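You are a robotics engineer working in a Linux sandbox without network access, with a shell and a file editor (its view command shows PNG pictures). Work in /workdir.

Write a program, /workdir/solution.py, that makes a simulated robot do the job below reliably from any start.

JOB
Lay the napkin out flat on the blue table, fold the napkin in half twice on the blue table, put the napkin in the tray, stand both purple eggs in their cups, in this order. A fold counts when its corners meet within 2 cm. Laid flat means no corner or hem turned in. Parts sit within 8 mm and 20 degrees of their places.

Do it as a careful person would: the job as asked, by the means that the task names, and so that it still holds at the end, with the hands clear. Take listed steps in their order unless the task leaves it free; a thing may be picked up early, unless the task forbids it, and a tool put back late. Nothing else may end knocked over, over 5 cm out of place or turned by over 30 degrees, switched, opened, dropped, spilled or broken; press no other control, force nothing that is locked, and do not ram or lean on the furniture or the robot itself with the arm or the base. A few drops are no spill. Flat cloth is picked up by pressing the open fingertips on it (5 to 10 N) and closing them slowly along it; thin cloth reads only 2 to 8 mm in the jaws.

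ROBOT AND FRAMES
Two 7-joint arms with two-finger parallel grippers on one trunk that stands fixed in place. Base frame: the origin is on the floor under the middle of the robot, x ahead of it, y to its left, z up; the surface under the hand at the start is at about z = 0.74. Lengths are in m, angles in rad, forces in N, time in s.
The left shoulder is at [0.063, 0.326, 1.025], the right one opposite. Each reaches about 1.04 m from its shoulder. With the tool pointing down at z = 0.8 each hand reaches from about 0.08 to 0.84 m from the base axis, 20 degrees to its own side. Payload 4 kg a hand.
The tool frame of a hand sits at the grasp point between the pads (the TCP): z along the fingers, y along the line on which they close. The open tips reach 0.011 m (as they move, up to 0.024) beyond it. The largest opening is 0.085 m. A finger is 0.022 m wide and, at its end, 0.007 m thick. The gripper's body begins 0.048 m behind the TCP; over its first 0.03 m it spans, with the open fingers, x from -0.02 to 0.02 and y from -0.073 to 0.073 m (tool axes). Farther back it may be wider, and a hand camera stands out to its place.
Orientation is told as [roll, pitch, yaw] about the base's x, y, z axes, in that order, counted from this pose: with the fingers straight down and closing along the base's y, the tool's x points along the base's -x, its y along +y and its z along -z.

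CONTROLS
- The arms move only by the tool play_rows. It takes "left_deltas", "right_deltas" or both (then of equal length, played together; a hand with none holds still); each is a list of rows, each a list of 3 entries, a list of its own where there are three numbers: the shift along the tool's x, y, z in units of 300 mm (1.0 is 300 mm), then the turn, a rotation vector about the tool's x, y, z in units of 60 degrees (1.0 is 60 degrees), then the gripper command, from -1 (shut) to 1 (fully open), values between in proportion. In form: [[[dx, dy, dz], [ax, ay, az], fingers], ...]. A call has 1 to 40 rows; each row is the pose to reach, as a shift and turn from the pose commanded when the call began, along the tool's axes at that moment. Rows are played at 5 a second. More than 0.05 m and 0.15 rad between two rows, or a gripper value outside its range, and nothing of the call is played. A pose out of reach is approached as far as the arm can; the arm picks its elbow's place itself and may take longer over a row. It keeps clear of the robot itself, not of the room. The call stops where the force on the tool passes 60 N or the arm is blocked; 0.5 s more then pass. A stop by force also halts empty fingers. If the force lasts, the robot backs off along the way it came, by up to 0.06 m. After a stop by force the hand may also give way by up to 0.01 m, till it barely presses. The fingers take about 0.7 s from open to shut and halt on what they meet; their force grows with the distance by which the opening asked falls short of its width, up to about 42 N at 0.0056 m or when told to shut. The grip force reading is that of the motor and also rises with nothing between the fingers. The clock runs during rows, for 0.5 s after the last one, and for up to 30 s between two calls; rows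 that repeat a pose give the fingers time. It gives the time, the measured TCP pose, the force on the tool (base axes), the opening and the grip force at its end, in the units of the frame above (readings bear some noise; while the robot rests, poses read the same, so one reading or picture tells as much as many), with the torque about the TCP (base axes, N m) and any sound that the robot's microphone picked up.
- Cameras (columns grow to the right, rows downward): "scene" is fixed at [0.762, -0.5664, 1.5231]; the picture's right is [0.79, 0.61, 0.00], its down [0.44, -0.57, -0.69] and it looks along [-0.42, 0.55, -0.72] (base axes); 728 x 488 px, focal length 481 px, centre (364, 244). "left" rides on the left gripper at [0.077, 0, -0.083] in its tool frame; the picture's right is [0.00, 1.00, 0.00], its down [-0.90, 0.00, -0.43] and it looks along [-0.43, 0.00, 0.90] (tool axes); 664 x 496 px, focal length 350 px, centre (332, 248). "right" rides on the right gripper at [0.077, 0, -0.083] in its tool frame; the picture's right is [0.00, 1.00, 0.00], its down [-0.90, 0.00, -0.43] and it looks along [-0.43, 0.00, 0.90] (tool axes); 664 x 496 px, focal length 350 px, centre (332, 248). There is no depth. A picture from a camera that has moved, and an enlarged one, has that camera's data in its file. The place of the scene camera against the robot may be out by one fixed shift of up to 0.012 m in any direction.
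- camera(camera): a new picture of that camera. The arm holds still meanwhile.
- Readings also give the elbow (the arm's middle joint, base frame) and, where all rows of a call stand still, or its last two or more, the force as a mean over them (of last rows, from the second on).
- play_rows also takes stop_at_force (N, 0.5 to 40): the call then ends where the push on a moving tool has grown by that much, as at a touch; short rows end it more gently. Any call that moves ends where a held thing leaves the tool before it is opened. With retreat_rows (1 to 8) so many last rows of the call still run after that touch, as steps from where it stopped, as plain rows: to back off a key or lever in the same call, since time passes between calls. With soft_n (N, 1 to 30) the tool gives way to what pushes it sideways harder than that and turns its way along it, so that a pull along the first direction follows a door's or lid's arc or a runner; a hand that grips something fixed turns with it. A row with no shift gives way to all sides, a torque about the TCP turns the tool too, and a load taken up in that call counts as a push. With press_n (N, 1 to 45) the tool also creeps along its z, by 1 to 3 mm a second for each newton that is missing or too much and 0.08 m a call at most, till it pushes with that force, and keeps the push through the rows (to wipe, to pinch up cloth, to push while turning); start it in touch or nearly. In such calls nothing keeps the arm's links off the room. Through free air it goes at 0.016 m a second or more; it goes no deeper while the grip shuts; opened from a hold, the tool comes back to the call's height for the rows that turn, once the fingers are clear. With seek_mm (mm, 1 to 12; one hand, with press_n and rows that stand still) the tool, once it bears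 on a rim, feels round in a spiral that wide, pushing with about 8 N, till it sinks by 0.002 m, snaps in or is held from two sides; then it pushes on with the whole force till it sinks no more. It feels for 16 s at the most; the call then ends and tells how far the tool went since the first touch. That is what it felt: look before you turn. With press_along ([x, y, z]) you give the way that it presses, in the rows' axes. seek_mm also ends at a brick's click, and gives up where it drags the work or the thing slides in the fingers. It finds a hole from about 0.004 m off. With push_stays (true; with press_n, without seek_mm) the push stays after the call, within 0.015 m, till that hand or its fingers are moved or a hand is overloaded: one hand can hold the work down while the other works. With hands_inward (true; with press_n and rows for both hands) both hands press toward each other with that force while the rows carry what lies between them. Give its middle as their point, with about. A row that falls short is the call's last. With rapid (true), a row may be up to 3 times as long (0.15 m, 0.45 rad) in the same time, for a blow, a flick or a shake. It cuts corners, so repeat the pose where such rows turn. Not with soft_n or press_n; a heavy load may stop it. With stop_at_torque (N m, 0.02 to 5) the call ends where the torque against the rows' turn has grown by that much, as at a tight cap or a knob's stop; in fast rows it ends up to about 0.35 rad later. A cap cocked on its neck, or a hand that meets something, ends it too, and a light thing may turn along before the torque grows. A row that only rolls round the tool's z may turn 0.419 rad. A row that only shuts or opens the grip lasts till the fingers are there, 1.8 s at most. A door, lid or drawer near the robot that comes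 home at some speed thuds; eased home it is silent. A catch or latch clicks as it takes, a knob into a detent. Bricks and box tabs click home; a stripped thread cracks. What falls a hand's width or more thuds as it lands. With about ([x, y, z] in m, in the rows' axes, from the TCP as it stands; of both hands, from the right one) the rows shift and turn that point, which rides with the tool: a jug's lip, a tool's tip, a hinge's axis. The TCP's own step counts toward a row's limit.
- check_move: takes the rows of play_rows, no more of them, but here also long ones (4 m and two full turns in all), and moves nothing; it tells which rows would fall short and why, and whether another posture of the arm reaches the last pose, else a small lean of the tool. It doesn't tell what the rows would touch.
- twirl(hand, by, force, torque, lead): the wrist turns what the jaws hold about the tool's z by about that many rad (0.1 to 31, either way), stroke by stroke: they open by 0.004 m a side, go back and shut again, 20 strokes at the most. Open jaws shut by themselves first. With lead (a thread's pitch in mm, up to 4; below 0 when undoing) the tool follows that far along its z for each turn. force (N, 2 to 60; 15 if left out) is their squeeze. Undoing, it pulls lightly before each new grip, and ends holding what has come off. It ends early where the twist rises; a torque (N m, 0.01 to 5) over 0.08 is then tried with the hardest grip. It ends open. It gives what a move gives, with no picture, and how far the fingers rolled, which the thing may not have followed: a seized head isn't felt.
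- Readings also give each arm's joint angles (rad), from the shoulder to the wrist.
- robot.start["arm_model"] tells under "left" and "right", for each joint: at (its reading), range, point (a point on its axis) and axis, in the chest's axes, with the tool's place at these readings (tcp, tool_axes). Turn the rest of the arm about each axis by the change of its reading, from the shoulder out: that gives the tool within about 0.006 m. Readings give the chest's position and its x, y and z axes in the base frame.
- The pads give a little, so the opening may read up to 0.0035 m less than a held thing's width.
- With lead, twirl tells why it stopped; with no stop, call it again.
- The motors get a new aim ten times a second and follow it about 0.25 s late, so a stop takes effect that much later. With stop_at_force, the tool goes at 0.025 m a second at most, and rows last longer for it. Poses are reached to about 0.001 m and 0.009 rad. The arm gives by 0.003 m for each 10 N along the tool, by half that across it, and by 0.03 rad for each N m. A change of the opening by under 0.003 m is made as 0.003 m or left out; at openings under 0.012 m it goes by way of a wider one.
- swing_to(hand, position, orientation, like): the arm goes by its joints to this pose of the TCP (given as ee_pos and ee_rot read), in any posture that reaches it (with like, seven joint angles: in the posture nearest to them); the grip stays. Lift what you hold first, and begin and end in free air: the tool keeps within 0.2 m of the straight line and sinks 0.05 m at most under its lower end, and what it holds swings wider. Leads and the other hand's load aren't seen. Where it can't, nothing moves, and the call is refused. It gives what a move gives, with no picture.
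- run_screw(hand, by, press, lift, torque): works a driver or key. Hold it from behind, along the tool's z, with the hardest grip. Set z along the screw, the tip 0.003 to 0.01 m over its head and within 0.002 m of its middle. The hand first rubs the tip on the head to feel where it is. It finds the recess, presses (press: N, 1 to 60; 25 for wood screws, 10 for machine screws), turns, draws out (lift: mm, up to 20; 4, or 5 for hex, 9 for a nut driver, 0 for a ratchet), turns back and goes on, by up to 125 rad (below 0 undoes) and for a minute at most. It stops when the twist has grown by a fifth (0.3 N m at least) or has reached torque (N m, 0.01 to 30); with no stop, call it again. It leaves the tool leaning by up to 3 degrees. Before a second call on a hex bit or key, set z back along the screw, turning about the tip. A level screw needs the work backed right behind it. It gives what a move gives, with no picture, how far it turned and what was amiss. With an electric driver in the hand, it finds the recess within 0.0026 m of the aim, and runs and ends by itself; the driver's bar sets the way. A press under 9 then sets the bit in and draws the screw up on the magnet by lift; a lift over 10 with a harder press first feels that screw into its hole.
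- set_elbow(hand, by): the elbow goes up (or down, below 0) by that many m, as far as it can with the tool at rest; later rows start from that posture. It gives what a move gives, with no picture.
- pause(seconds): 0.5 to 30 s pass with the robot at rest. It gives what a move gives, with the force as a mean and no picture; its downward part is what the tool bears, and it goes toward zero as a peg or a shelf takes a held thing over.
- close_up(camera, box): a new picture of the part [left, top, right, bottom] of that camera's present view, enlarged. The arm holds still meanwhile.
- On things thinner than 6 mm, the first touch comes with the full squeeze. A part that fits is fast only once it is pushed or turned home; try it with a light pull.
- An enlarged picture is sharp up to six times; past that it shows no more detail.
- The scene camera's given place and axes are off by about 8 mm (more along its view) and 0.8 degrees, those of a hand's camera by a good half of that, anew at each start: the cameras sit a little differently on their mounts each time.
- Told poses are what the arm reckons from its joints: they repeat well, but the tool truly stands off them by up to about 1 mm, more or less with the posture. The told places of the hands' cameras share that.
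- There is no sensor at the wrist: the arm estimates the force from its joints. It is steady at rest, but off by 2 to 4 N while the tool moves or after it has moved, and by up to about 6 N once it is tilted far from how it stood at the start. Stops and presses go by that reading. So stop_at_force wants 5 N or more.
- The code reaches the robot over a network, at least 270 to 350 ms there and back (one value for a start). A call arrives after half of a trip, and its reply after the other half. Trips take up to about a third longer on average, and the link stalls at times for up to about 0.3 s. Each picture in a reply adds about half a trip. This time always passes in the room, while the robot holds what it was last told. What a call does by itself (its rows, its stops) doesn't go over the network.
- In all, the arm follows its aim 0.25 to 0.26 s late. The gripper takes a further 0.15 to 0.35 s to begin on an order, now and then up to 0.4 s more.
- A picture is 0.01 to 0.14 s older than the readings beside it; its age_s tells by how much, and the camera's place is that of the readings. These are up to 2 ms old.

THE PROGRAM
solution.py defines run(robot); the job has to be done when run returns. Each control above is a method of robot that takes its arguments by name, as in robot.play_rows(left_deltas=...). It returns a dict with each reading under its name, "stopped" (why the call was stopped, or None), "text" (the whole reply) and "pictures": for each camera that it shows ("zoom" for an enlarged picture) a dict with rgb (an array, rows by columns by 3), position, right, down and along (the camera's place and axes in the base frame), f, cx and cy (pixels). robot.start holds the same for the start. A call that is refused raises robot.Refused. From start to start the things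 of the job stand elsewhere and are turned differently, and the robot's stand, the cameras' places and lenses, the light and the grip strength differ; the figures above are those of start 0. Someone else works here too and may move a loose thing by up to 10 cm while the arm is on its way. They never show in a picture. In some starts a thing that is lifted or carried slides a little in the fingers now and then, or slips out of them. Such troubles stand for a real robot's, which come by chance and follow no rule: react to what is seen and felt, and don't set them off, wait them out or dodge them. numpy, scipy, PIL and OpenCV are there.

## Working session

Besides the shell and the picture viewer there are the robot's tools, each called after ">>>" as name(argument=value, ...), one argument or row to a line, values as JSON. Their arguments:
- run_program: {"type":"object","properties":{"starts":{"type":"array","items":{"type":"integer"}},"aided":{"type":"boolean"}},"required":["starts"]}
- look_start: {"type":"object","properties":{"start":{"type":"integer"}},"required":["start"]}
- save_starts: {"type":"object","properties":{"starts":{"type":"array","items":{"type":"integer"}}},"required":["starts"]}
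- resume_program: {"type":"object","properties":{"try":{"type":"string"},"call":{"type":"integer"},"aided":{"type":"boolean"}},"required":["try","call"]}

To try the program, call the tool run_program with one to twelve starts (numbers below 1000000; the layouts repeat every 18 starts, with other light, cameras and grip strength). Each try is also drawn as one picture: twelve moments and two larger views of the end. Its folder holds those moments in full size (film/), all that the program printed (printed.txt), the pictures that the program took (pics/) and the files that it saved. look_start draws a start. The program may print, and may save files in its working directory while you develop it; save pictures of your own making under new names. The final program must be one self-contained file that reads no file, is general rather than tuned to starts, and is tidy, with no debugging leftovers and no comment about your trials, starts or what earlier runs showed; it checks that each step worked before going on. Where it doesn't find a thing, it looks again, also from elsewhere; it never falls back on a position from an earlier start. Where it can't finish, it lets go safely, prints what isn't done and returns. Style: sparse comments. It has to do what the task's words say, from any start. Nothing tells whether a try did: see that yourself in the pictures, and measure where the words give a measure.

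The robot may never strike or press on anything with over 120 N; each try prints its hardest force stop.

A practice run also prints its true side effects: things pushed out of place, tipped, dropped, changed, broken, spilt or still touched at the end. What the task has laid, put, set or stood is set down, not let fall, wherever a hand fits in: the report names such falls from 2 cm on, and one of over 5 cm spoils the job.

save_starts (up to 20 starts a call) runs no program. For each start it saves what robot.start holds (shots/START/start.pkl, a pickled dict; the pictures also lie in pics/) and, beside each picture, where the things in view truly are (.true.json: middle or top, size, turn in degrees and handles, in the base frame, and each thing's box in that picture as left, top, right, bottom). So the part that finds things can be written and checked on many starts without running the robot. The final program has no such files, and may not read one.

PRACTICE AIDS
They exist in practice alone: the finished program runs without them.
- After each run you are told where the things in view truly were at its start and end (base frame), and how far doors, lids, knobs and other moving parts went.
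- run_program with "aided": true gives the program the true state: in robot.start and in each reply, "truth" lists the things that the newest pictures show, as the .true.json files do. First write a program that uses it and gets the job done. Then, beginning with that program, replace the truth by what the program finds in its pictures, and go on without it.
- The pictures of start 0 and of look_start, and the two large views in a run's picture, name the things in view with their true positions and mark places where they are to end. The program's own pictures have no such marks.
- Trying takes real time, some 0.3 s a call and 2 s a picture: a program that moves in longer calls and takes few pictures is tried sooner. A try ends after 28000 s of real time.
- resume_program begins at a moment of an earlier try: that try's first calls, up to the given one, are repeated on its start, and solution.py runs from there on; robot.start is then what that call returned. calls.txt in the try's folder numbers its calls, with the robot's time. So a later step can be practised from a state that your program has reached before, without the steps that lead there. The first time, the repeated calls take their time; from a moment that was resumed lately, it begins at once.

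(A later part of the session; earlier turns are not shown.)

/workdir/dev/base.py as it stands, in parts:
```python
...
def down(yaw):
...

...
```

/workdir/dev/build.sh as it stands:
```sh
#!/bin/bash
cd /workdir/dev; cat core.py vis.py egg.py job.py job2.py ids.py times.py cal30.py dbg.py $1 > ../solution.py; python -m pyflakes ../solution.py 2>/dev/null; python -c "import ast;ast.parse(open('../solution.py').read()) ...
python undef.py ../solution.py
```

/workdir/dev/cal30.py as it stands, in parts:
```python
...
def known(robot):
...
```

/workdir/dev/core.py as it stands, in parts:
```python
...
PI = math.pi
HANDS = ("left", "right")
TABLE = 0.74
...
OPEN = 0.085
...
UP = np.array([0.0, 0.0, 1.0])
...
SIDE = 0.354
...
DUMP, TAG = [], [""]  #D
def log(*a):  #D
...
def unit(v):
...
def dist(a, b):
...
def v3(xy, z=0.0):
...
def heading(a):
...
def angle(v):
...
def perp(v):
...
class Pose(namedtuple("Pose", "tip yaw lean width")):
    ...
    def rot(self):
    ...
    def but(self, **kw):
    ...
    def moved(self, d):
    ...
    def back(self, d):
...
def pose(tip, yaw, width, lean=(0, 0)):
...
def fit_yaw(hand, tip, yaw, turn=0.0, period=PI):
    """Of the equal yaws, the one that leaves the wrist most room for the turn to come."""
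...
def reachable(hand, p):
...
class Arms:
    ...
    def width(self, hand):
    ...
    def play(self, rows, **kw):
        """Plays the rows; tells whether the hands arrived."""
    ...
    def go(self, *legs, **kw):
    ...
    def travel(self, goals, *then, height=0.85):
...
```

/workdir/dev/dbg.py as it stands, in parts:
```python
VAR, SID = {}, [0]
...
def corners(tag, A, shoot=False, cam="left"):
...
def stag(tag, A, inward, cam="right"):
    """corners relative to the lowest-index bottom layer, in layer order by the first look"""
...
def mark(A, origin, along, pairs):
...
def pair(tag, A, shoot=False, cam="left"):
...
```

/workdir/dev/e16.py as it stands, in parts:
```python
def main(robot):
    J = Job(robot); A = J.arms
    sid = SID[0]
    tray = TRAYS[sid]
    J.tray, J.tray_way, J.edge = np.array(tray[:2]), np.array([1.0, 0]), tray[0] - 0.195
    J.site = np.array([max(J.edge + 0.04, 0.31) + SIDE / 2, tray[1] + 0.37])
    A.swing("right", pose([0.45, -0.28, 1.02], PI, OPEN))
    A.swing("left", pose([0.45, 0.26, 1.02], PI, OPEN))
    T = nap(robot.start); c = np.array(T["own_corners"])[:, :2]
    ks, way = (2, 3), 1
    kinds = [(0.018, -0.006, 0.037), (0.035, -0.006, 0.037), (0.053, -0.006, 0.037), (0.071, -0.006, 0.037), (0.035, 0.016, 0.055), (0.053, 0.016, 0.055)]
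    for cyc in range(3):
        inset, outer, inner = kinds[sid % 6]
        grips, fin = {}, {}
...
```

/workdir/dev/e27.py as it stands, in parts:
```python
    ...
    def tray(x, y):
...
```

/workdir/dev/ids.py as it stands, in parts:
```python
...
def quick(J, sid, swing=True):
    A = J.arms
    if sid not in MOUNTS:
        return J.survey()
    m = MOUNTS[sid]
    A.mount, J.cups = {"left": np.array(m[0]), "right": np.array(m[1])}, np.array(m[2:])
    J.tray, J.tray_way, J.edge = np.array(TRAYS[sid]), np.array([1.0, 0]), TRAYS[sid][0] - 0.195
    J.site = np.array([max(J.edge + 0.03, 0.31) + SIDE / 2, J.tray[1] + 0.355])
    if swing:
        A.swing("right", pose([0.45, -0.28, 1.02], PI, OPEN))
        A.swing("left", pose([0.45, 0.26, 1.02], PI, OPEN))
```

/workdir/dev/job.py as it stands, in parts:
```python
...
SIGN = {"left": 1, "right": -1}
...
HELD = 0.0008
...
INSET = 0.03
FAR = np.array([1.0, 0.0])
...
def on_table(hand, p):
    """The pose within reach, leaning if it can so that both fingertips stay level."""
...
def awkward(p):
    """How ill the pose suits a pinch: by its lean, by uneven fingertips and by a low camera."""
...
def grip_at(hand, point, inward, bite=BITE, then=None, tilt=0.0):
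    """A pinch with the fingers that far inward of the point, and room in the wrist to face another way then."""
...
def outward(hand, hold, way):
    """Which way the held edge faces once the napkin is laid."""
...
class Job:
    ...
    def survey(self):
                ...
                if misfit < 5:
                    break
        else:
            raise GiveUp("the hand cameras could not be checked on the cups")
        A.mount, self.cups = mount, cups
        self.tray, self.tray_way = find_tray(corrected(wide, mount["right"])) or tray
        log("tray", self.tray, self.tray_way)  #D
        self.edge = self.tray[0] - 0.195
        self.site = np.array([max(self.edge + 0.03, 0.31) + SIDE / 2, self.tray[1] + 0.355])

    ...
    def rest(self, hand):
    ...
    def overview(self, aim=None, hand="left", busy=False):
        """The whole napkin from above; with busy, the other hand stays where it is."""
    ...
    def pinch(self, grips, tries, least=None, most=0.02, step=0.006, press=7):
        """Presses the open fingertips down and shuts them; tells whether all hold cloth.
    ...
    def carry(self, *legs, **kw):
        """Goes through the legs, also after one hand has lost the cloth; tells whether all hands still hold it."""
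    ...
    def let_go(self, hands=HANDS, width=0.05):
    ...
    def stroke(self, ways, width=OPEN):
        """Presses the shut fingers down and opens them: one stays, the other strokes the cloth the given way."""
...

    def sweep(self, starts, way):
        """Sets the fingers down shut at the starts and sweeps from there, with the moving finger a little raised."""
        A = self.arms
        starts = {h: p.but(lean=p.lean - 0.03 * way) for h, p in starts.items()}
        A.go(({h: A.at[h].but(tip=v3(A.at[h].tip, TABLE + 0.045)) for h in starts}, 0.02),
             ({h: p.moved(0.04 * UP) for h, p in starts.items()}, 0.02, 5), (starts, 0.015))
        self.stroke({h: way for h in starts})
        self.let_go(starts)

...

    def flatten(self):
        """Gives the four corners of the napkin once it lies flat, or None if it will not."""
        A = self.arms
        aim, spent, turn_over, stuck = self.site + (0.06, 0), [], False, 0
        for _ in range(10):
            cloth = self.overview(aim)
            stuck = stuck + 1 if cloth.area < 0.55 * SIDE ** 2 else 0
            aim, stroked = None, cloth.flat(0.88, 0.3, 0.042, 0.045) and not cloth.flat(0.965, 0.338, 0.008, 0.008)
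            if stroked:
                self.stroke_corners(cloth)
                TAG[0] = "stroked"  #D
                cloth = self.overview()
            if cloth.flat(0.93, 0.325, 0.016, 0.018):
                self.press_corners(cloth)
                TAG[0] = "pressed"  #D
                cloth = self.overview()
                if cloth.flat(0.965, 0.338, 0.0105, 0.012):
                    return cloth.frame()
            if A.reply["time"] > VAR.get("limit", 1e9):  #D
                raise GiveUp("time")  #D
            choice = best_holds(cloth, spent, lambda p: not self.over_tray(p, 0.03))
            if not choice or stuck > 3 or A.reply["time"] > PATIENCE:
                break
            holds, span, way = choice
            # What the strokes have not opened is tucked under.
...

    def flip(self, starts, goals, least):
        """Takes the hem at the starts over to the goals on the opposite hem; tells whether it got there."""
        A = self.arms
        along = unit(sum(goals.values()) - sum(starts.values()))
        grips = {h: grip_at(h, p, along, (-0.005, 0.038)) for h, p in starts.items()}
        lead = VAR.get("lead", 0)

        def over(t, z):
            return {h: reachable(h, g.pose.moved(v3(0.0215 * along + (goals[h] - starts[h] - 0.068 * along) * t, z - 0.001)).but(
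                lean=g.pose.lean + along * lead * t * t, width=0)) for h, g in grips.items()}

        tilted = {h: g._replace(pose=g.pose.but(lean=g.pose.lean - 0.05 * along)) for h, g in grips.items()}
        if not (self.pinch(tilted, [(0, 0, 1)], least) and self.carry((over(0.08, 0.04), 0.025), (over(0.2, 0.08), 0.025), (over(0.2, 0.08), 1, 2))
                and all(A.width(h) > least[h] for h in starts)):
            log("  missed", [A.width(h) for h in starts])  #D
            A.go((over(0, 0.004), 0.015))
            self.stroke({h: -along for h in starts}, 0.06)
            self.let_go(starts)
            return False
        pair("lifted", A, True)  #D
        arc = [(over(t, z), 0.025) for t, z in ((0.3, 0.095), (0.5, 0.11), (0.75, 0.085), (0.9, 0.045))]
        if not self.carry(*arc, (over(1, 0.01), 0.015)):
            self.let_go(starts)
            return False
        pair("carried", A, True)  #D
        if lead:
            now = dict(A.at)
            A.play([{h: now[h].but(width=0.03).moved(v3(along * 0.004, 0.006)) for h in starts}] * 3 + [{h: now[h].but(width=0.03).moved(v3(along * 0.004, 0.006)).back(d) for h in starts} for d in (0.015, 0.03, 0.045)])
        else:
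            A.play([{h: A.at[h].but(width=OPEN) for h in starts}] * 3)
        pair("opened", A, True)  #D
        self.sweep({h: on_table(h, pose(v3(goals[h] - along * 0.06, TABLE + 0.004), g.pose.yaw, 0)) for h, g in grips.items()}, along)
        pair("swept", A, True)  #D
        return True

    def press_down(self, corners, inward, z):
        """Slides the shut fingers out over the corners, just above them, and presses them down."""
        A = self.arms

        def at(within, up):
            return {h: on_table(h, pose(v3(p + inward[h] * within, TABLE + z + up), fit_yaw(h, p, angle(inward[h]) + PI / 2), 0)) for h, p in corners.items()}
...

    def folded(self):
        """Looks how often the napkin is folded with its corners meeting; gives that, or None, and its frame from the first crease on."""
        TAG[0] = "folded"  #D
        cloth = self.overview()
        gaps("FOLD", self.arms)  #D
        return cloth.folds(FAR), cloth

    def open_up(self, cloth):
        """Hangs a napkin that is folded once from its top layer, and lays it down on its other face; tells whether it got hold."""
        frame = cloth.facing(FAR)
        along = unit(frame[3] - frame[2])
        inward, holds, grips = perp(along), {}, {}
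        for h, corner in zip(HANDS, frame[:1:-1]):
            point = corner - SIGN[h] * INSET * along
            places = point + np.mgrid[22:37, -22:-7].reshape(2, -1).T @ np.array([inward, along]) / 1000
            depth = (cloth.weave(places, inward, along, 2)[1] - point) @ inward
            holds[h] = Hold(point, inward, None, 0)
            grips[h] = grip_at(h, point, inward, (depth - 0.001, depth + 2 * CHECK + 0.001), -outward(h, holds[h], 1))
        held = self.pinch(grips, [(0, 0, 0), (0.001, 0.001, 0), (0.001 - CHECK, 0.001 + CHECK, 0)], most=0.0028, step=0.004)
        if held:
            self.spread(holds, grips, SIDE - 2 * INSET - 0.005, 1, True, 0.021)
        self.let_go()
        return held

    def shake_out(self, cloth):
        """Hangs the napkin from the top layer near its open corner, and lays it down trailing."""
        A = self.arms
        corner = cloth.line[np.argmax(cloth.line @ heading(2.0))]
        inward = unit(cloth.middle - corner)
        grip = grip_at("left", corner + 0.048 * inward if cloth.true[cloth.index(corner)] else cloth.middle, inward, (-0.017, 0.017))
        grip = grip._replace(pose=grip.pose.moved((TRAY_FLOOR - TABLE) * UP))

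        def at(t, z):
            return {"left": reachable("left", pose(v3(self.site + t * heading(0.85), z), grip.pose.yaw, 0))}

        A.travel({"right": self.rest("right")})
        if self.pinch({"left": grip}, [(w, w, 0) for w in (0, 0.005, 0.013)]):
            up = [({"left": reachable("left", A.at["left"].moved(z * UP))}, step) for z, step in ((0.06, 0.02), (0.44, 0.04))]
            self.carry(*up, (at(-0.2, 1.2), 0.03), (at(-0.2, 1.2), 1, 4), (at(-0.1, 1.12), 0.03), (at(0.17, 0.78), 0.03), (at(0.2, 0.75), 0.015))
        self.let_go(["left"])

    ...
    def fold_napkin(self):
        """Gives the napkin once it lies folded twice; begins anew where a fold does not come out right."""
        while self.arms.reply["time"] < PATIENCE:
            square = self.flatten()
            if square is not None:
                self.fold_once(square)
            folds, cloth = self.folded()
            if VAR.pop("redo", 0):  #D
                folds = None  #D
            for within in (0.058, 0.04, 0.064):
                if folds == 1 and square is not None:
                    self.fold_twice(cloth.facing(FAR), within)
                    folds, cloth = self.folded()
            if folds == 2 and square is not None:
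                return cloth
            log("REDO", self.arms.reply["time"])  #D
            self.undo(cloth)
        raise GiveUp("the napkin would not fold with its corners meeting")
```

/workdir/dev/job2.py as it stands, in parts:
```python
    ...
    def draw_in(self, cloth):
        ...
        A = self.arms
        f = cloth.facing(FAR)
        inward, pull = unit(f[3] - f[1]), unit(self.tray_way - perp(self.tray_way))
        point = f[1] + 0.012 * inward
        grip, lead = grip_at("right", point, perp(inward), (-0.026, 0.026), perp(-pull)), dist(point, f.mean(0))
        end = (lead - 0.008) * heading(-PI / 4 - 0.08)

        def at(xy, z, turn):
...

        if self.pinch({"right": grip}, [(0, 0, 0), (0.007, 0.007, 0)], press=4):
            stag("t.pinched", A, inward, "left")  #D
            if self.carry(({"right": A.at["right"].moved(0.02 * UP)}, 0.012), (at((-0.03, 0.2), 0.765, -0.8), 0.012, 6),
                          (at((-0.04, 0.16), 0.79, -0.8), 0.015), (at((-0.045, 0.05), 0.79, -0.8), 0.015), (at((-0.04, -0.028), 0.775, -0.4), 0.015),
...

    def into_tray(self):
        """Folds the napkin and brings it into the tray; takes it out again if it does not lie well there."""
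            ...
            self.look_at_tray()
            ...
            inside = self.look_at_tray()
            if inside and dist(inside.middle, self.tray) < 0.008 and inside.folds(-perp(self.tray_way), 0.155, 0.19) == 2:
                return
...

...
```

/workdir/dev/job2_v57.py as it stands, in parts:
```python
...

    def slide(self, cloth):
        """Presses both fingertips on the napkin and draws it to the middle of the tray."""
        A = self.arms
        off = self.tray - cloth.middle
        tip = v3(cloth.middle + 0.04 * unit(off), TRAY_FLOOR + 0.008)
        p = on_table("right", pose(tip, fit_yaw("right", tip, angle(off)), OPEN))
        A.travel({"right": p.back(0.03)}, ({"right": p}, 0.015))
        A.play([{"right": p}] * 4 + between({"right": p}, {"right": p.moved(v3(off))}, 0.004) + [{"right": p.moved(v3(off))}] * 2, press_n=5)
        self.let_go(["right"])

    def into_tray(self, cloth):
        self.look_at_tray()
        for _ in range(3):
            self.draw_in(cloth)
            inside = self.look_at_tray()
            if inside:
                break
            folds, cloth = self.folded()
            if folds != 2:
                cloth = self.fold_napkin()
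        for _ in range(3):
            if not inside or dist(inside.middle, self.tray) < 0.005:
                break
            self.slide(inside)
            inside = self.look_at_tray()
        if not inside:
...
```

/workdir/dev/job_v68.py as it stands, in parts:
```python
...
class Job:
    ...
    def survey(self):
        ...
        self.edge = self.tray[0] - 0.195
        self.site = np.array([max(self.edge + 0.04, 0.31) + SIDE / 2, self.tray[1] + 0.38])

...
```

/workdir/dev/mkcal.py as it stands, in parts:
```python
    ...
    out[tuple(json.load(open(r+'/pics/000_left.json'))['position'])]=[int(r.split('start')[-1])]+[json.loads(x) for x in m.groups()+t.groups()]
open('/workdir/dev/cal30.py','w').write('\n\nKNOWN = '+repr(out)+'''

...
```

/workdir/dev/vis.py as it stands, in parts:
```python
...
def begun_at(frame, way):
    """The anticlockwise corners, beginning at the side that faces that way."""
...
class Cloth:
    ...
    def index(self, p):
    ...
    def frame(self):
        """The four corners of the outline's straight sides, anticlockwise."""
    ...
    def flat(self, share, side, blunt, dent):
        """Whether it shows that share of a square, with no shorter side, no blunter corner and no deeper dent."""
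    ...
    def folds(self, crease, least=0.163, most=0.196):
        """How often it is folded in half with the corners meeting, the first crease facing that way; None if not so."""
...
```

```bash
cd /workdir/dev; python - <<'E'
s=open('job.py').read()
a=s.index("    def flip(self, starts, goals, least):"); b=s.index("    def folded(self):")
new='''    def flip(self, starts, goals, least):
        """Takes the hem at the starts over to the goals on the opposite hem; tells whether it got there."""
        A = self.arms
        along = unit(sum(goals.values()) - sum(starts.values()))
        bite = VAR.get("bite", 0.038)
        grips = {h: grip_at(h, p, along, (-0.005, bite)) for h, p in starts.items()}

        def over(t, z, more=0.0, width=0.0):
            shifts = {h: along * ((bite + 0.005) / 2 + more) + (goals[h] - starts[h] - (2 * bite - 0.008) * along) * t for h in starts}
            return {h: reachable(h, g.pose.moved(v3(shifts[h], z - 0.001)).but(width=width)) for h, g in grips.items()}

        tilted = {h: g._replace(pose=g.pose.but(lean=g.pose.lean - 0.05 * along)) for h, g in grips.items()}
        if not (self.pinch(tilted, [(0, 0, 1)], least) and self.carry((over(0.08, 0.04), 0.025), (over(0.2, 0.08), 0.025), (over(0.2, 0.08), 1, 2))
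                and all(A.width(h) > least[h] for h in starts)):
            log("  missed", [A.width(h) for h in starts])  #D
            A.go((over(0, 0.004), 0.015))
            self.stroke({h: -along for h in starts}, 0.06)
            self.let_go(starts)
            return False
        arc = [(over(t, z), 0.025) for t, z in ((0.3, 0.095), (0.5, 0.11), (0.75, 0.085), (0.9, 0.045))]
        if not self.carry(*arc, (over(1, 0.01), 0.015)):
            self.let_go(starts)
            return False
        pair("carried", A, True)  #D
        if VAR["wipe"]:
            # The rear finger pushes over the hem that stood in the jaws.
            A.go((over(1, 0.01, 0, 0.022), 1, 1), (over(1, 0.009, 0, 0.022), 1, 3), (over(1, 0.008, bite + 0.003, 0.022), 0.007))
            pair("opened", A, True)  #D
            A.go((over(1, 0.008, bite - 0.009, 0.022), 0.007))
            A.play([{h: A.at[h] for h in starts}] * 5, press_n=6)
            self.let_go(starts, 0)
        else:
            A.play([{h: A.at[h].but(width=OPEN) for h in starts}] * 3)
            pair("opened", A, True)  #D
            self.sweep({h: on_table(h, pose(v3(goals[h] - along * 0.06, TABLE + 0.004), g.pose.yaw, 0)) for h, g in grips.items()}, along, 0.1)
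        pair("swept", A, True)  #D
        return True

    def press_down(self, corners, inward, z):
        """Slides the shut fingers out over the corners, just above them, and presses them down."""
        A = self.arms

        def at(within, up):
            return {h: on_table(h, pose(v3(p + inward[h] * within, TABLE + z + up), fit_yaw(h, p, angle(inward[h]) + PI / 2), 0)) for h, p in corners.items()}

        A.travel(at(0.08, 0.035), (at(0.07, 0.003), 0.012), (at(0.02, 0), 0.008), height=0.79)
        A.play([{h: A.at[h] for h in corners}] * 5, press_n=6)
        A.go({h: A.at[h].back(0.05) for h in corners})
        pair("pressed", A, True)  #D

    def fold_once(self, square):
        """Turns the far half over onto the near half."""
        f = begun_at(square, FAR)
        hem = unit(f[1] - f[0])
        mark(self.arms, f[3], unit(f[3] - f[0]), [(f[0], f[3]), (f[1], f[2])])  #D
        inset = min((0.06, 0.045, 0.03), key=lambda d: max(awkward(grip_at("right", f[0] + d * hem, -FAR).pose), 0.4))
        starts, goals = ({"left": p - 0.06 * hem, "right": q + inset * hem} for p, q in (f[1::-1], f[2:]))
        if self.flip(starts, goals, dict.fromkeys(HANDS, HELD)):
            self.press_down({"left": f[2], "right": f[3]}, {"left": unit(f[0] - f[2]), "right": unit(f[1] - f[3])}, 0.008)

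    def fold_twice(self, f, within):
        """Turns the right end of the doubled napkin over onto its left end, held that far within the open side."""
        self.arms.travel({"right": self.rest("right")})
        across = unit(f[0] + f[1] - f[2] - f[3])
        mark(self.arms, f[2], unit(f[2] - f[3]), None)  #D
        if self.flip({"left": f[3] + within * across}, {"left": f[2] + within * across}, {"left": 0.0022}):
            self.press_down({"left": f[2]}, {"left": unit(across + unit(f[3] - f[2]))}, 0.012)

'''
s=s[:a]+new+s[b:]
s=s.replace("def sweep(self, starts, way):","def sweep(self, starts, way, tilt=0.03):").replace("p.but(lean=p.lean - 0.03 * way)","p.but(lean=p.lean - tilt * way)")
s=s.replace("self.site = np.array([max(self.edge + 0.03, 0.31) + SIDE / 2, self.tray[1] + 0.355])","self.site = np.array([max(self.edge + 0.04, 0.31) + SIDE / 2, self.tray[1] + 0.38])")
s=s.replace('''    def flatten(self):''','''    def slide(self, cloth):
        """Draws the flat napkin under two fingertips to where both hands reach its far hem and the tray is clear; tells whether it did."""
        A = self.arms
        goal = np.array([max(self.edge + 0.02, 0.31) + SIDE / 2, self.site[1] - 0.015])
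        f = begun_at(cloth.frame(), FAR)
        dx, dy = goal - f.mean(0)
        far = {h: grip_at(h, p, -FAR).pose for h, p in (("left", f[1]), ("right", f[0] + (0, INSET)))}
        if dx < 0.02 and abs(dy) < 0.025 and all(abs(p.lean[0]) < 0.005 and abs(p.lean[1]) < 0.4 for p in far.values()) or dist(goal, f.mean(0)) < 0.008:
            return False
        ends = dict(zip(HANDS, f[1::-1] if dx > 0.01 else f[2:]))
        starts = {h: p + 0.1 * (cloth.middle - p) * 2 for h, p in ends.items()}
        hem = unit(starts["left"] - starts["right"])

        def at(z, part):
            spin = Rot.from_rotvec(UP * (PI / 2 - angle(hem)) * part / 2)
            return {h: on_table(h, pose(spin.apply(v3(p - f.mean(0))) + v3(f.mean(0) + part * np.array([dx, dy]), TABLE + z),
                                        fit_yaw(h, p, PI) + (PI / 2 - angle(hem)) * part / 2, 0)) for h, p in starts.items()}

        log("SLIDE", dx, dy, PI / 2 - angle(hem))  #D
        A.travel(at(0.03, 0), (at(0.004, 0), 0.012), height=0.79)
        A.go((at(0.004, 0), 1, 5), (at(0.004, 1), 0.006), press_n=5)
        A.go({h: A.at[h].back(0.05) for h in HANDS})
        return True

    def flatten(self):''')
s=s.replace('''            if cloth.flat(0.93, 0.325, 0.016, 0.018):
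''','''            if cloth.flat(0.93, 0.325, 0.016, 0.018):
                if self.slide(cloth):
                    TAG[0] = "slid"  #D
                    cloth = self.overview()
''')
s=s.replace('''        for h, corner in zip(HANDS, frame[:1:-1]):
            point = corner - SIGN[h] * INSET * along''','''        for h, corner in zip(HANDS, frame[2:]):
            point = corner + SIGN[h] * INSET * along''')
s=s.replace("-outward(h, holds[h], 1))","-outward(h, holds[h], -1))").replace("SIDE - 2 * INSET - 0.005, 1, True, 0.021)","SIDE - 2 * INSET - 0.005, -1, True, 0.021)")
s=s.replace("np.mgrid[22:37, -22:-7]","np.mgrid[22:37, -22:-7]")
s=s.replace("cloth.line @ heading(2.0)","cloth.line @ heading(2.36)")
s=s.replace('''            if square is not None:
                self.fold_once(square)''','''            if square is not None:
                VAR.update(VAR["one"])  #D
                log("VARIANT", VAR["one"])  #D
                self.fold_once(square)''')
s=s.replace('''            for within in (0.058, 0.04, 0.064):
                if folds == 1 and square is not None:
''','''            for within in (0.075, 0.055, 0.09):
                if folds == 1 and square is not None:
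                    VAR.update(VAR["two"])  #D
                    log("VARIANT", VAR["two"])  #D
''')
open('job.py','w').write(s)
s=open('job2.py').read()
s=s.replace('''        inward, pull = unit(f[3] - f[1]), unit(self.tray_way - perp(self.tray_way))
        point = f[1] + 0.012 * inward
        grip, lead = grip_at("right", point, perp(inward), (-0.026, 0.026), perp(-pull)), dist(point, f.mean(0))
''','''        inward, pull = unit(f[2] - f[0]), unit(self.tray_way - perp(self.tray_way))
        point = f[0] + 0.012 * inward
        lead = dist(point, f.mean(0))
        grips = [grip_at("right", point, heading(angle(inward) + skew), (-0.026, 0.026), heading(angle(-pull) + skew)) for skew in PI / 2 - np.arange(5) * 0.18]
        grip = min(grips, key=lambda g: max(awkward(g.pose) + 100 * abs(g.pose.rot[2, 1]), 0.4))
''')
s=s.replace("inside.folds(-perp(self.tray_way), 0.155, 0.19)","inside.folds(self.tray_way, 0.155, 0.19)")
s=s.replace('''            stag("t.pinched", A, inward, "left")  #D\n''','')
open('job2.py','w').write(s)
for n in ('dbg.py','cal30.py','ids.py','mkcal.py'):
    s=open(n).read(); s=s.replace("J.edge + 0.03","J.edge + 0.04").replace("J.tray[1] + 0.355","J.tray[1] + 0.38"); open(n,'w').write(s)
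E
cat > m8.py <<'E'


def main(robot):
    J, A, sid = known(robot)
    VAR.update(limit=330, accept=1)
    VAR["one"] = [dict(wipe=1, bite=0.038), dict(wipe=1, bite=0.031), dict(wipe=0, bite=0.038)][sid % 3]
    VAR["two"] = dict(wipe=sid % 2, bite=0.038)
    J.into_tray()
E
./build.sh m8.py; python mk.py 15 "
sq=J.site+0.177*np.array([(1,-1),(1,1),(-1,1),(-1,-1)])
class C:
    middle=J.site+0.01
    def frame(s): return sq+0.01
    def facing(s,w): return J.site+(-0.02,-0.015)+0.177*np.array([(0,0),(0,1),(-1,1),(-1,0)])
print(J.slide(C()))
VAR['wipe']=1
J.fold_once(sq-(0.02,0.015))
VAR['wipe']=0
f=J.site+0.177*np.array([(0,-1),(0,1),(-1,1),(-1,-1)])
J.fold_twice(f,0.075)
J.steer=lambda *a:0
J.draw_in(C())
"
```

```text
undefined: {}
4.1 16 [0.442, 0.452, 0.768, 0.0, 0.0, 3.142, 0.003] [0.442, 0.168, 0.768, 0.0, 0.0, 3.142, 0.003]
7.4 12 [0.412, 0.427, 0.768, 0.0, 0.0, 3.142, 0.003] [0.412, 0.143, 0.768, 0.0, 0.0, 3.142, 0.003] press_n
8.7 2 [0.412, 0.427, 0.818, 0.0, 0.0, 3.142, 0.003] [0.412, 0.143, 0.818, 0.0, 0.0, 3.142, 0.003]
True
13.0 17 [0.716, 0.402, 0.77, 0.05, 0.0, 1.571, 0.043] [0.716, 0.128, 0.771, -0.059, 0.67, -1.591, 0.043]
16.5 13 [0.694, 0.402, 0.77, 0.05, 0.0, 1.571, 0.003] [0.694, 0.128, 0.771, -0.059, 0.67, -1.591, 0.003] press_n
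18.8 7 [0.636, 0.402, 0.844, 0.0, 0.0, 1.571, 0.003] [0.636, 0.131, 0.846, 0.0, 0.67, -1.571, 0.003]
22.9 16 [0.407, 0.402, 0.774, 0.0, 0.0, 1.571, 0.003] [0.407, 0.131, 0.776, 0.0, 0.67, -1.571, 0.003]
25.8 10 [0.366, 0.402, 0.772, 0.0, 0.0, 1.571, 0.022] [0.366, 0.131, 0.774, 0.0, 0.67, -1.571, 0.022]
27.1 2 [0.378, 0.402, 0.772, 0.0, 0.0, 1.571, 0.022] [0.378, 0.131, 0.774, 0.0, 0.67, -1.571, 0.022]
29.0 5 [0.378, 0.402, 0.772, 0.0, 0.0, 1.571, 0.022] [0.378, 0.131, 0.774, 0.0, 0.67, -1.571, 0.022] press_n
31.1 6 [0.378, 0.402, 0.832, 0.0, 0.0, 1.571, 0.022] [0.378, 0.094, 0.821, 0.0, 0.67, -1.571, 0.022]
35.4 17 [0.428, 0.405, 0.816, -0.0, -0.0, -2.604, 0.003] [0.428, 0.157, 0.815, 0.046, 0.054, -0.867, 0.003]
38.9 13 [0.391, 0.448, 0.772, -0.0, -0.0, -2.356, 0.003] [0.391, 0.122, 0.772, 0.0, 0.0, -0.785, 0.003]
40.8 5 [0.391, 0.448, 0.772, -0.0, -0.0, -2.356, 0.003] [0.391, 0.122, 0.772, 0.0, 0.0, -0.785, 0.003] press_n
42.1 2 [0.391, 0.448, 0.822, -0.0, -0.0, -2.356, 0.003] [0.391, 0.122, 0.822, 0.0, 0.0, -0.785, 0.003]
46.8 19 [0.417, -0.095, 1.008, 0.0, 0.0, -2.894, 0.076]
48.1 2 [0.42, -0.12, 1.024, 0.0, 0.0, -3.142, 0.085]
51.0 10 [0.472, 0.138, 0.77, -0.05, -0.0, 3.142, 0.043]
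54.5 13 [0.472, 0.16, 0.77, -0.05, -0.0, 3.142, 0.003] press_n
56.8 7 [0.472, 0.218, 0.844, -0.0, 0.0, 3.142, 0.003]
60.9 16 [0.472, 0.447, 0.774, -0.0, 0.0, 3.142, 0.003]
62.4 3 [0.472, 0.447, 0.774, -0.0, 0.0, 3.142, 0.085]
65.3 10 [0.472, 0.415, 0.768, -0.1, 0.0, 3.142, 0.003]
69.0 14 [0.472, 0.457, 0.768, -0.1, 0.0, 3.142, 0.085] press_n
71.1 6 [0.472, 0.451, 0.828, -0.1, 0.0, 3.142, 0.085]
75.6 18 [0.411, 0.463, 0.776, 0.0, 0.0, -2.356, 0.003]
77.5 5 [0.411, 0.463, 0.776, 0.0, 0.0, -2.356, 0.003] press_n
78.8 2 [0.411, 0.463, 0.826, 0.0, 0.0, -2.356, 0.003]
83.1 17 [0.547, 0.288, 0.772, 0.0, 0.49, -1.325, 0.052]
87.0 15 [0.547, 0.288, 0.772, 0.0, 0.49, -1.325, 0.003] press_n
95.9 40 [0.546, -0.127, 0.793, 0.0, 0.0, -1.511, 0.003]
98.4 8 [0.62, -0.16, 0.775, 0.0, -0.0, -1.325, 0.003]
100.5 6 [0.62, -0.16, 0.835, 0.0, 0.0, -1.325, 0.04]
```

```bash
cd /workdir/dev; python - <<'E'
s=open('job2.py').read()
s=s.replace("        lead = dist(point, f.mean(0))\n","")
s=s.replace("        end = (lead - 0.008)","        lead = dist(grip.pose.tip[:2], f.mean(0))\n        end = (lead - 0.008)")
open('job2.py','w').write(s)
E
./build.sh m8.py
```

```text
undefined: {}
```

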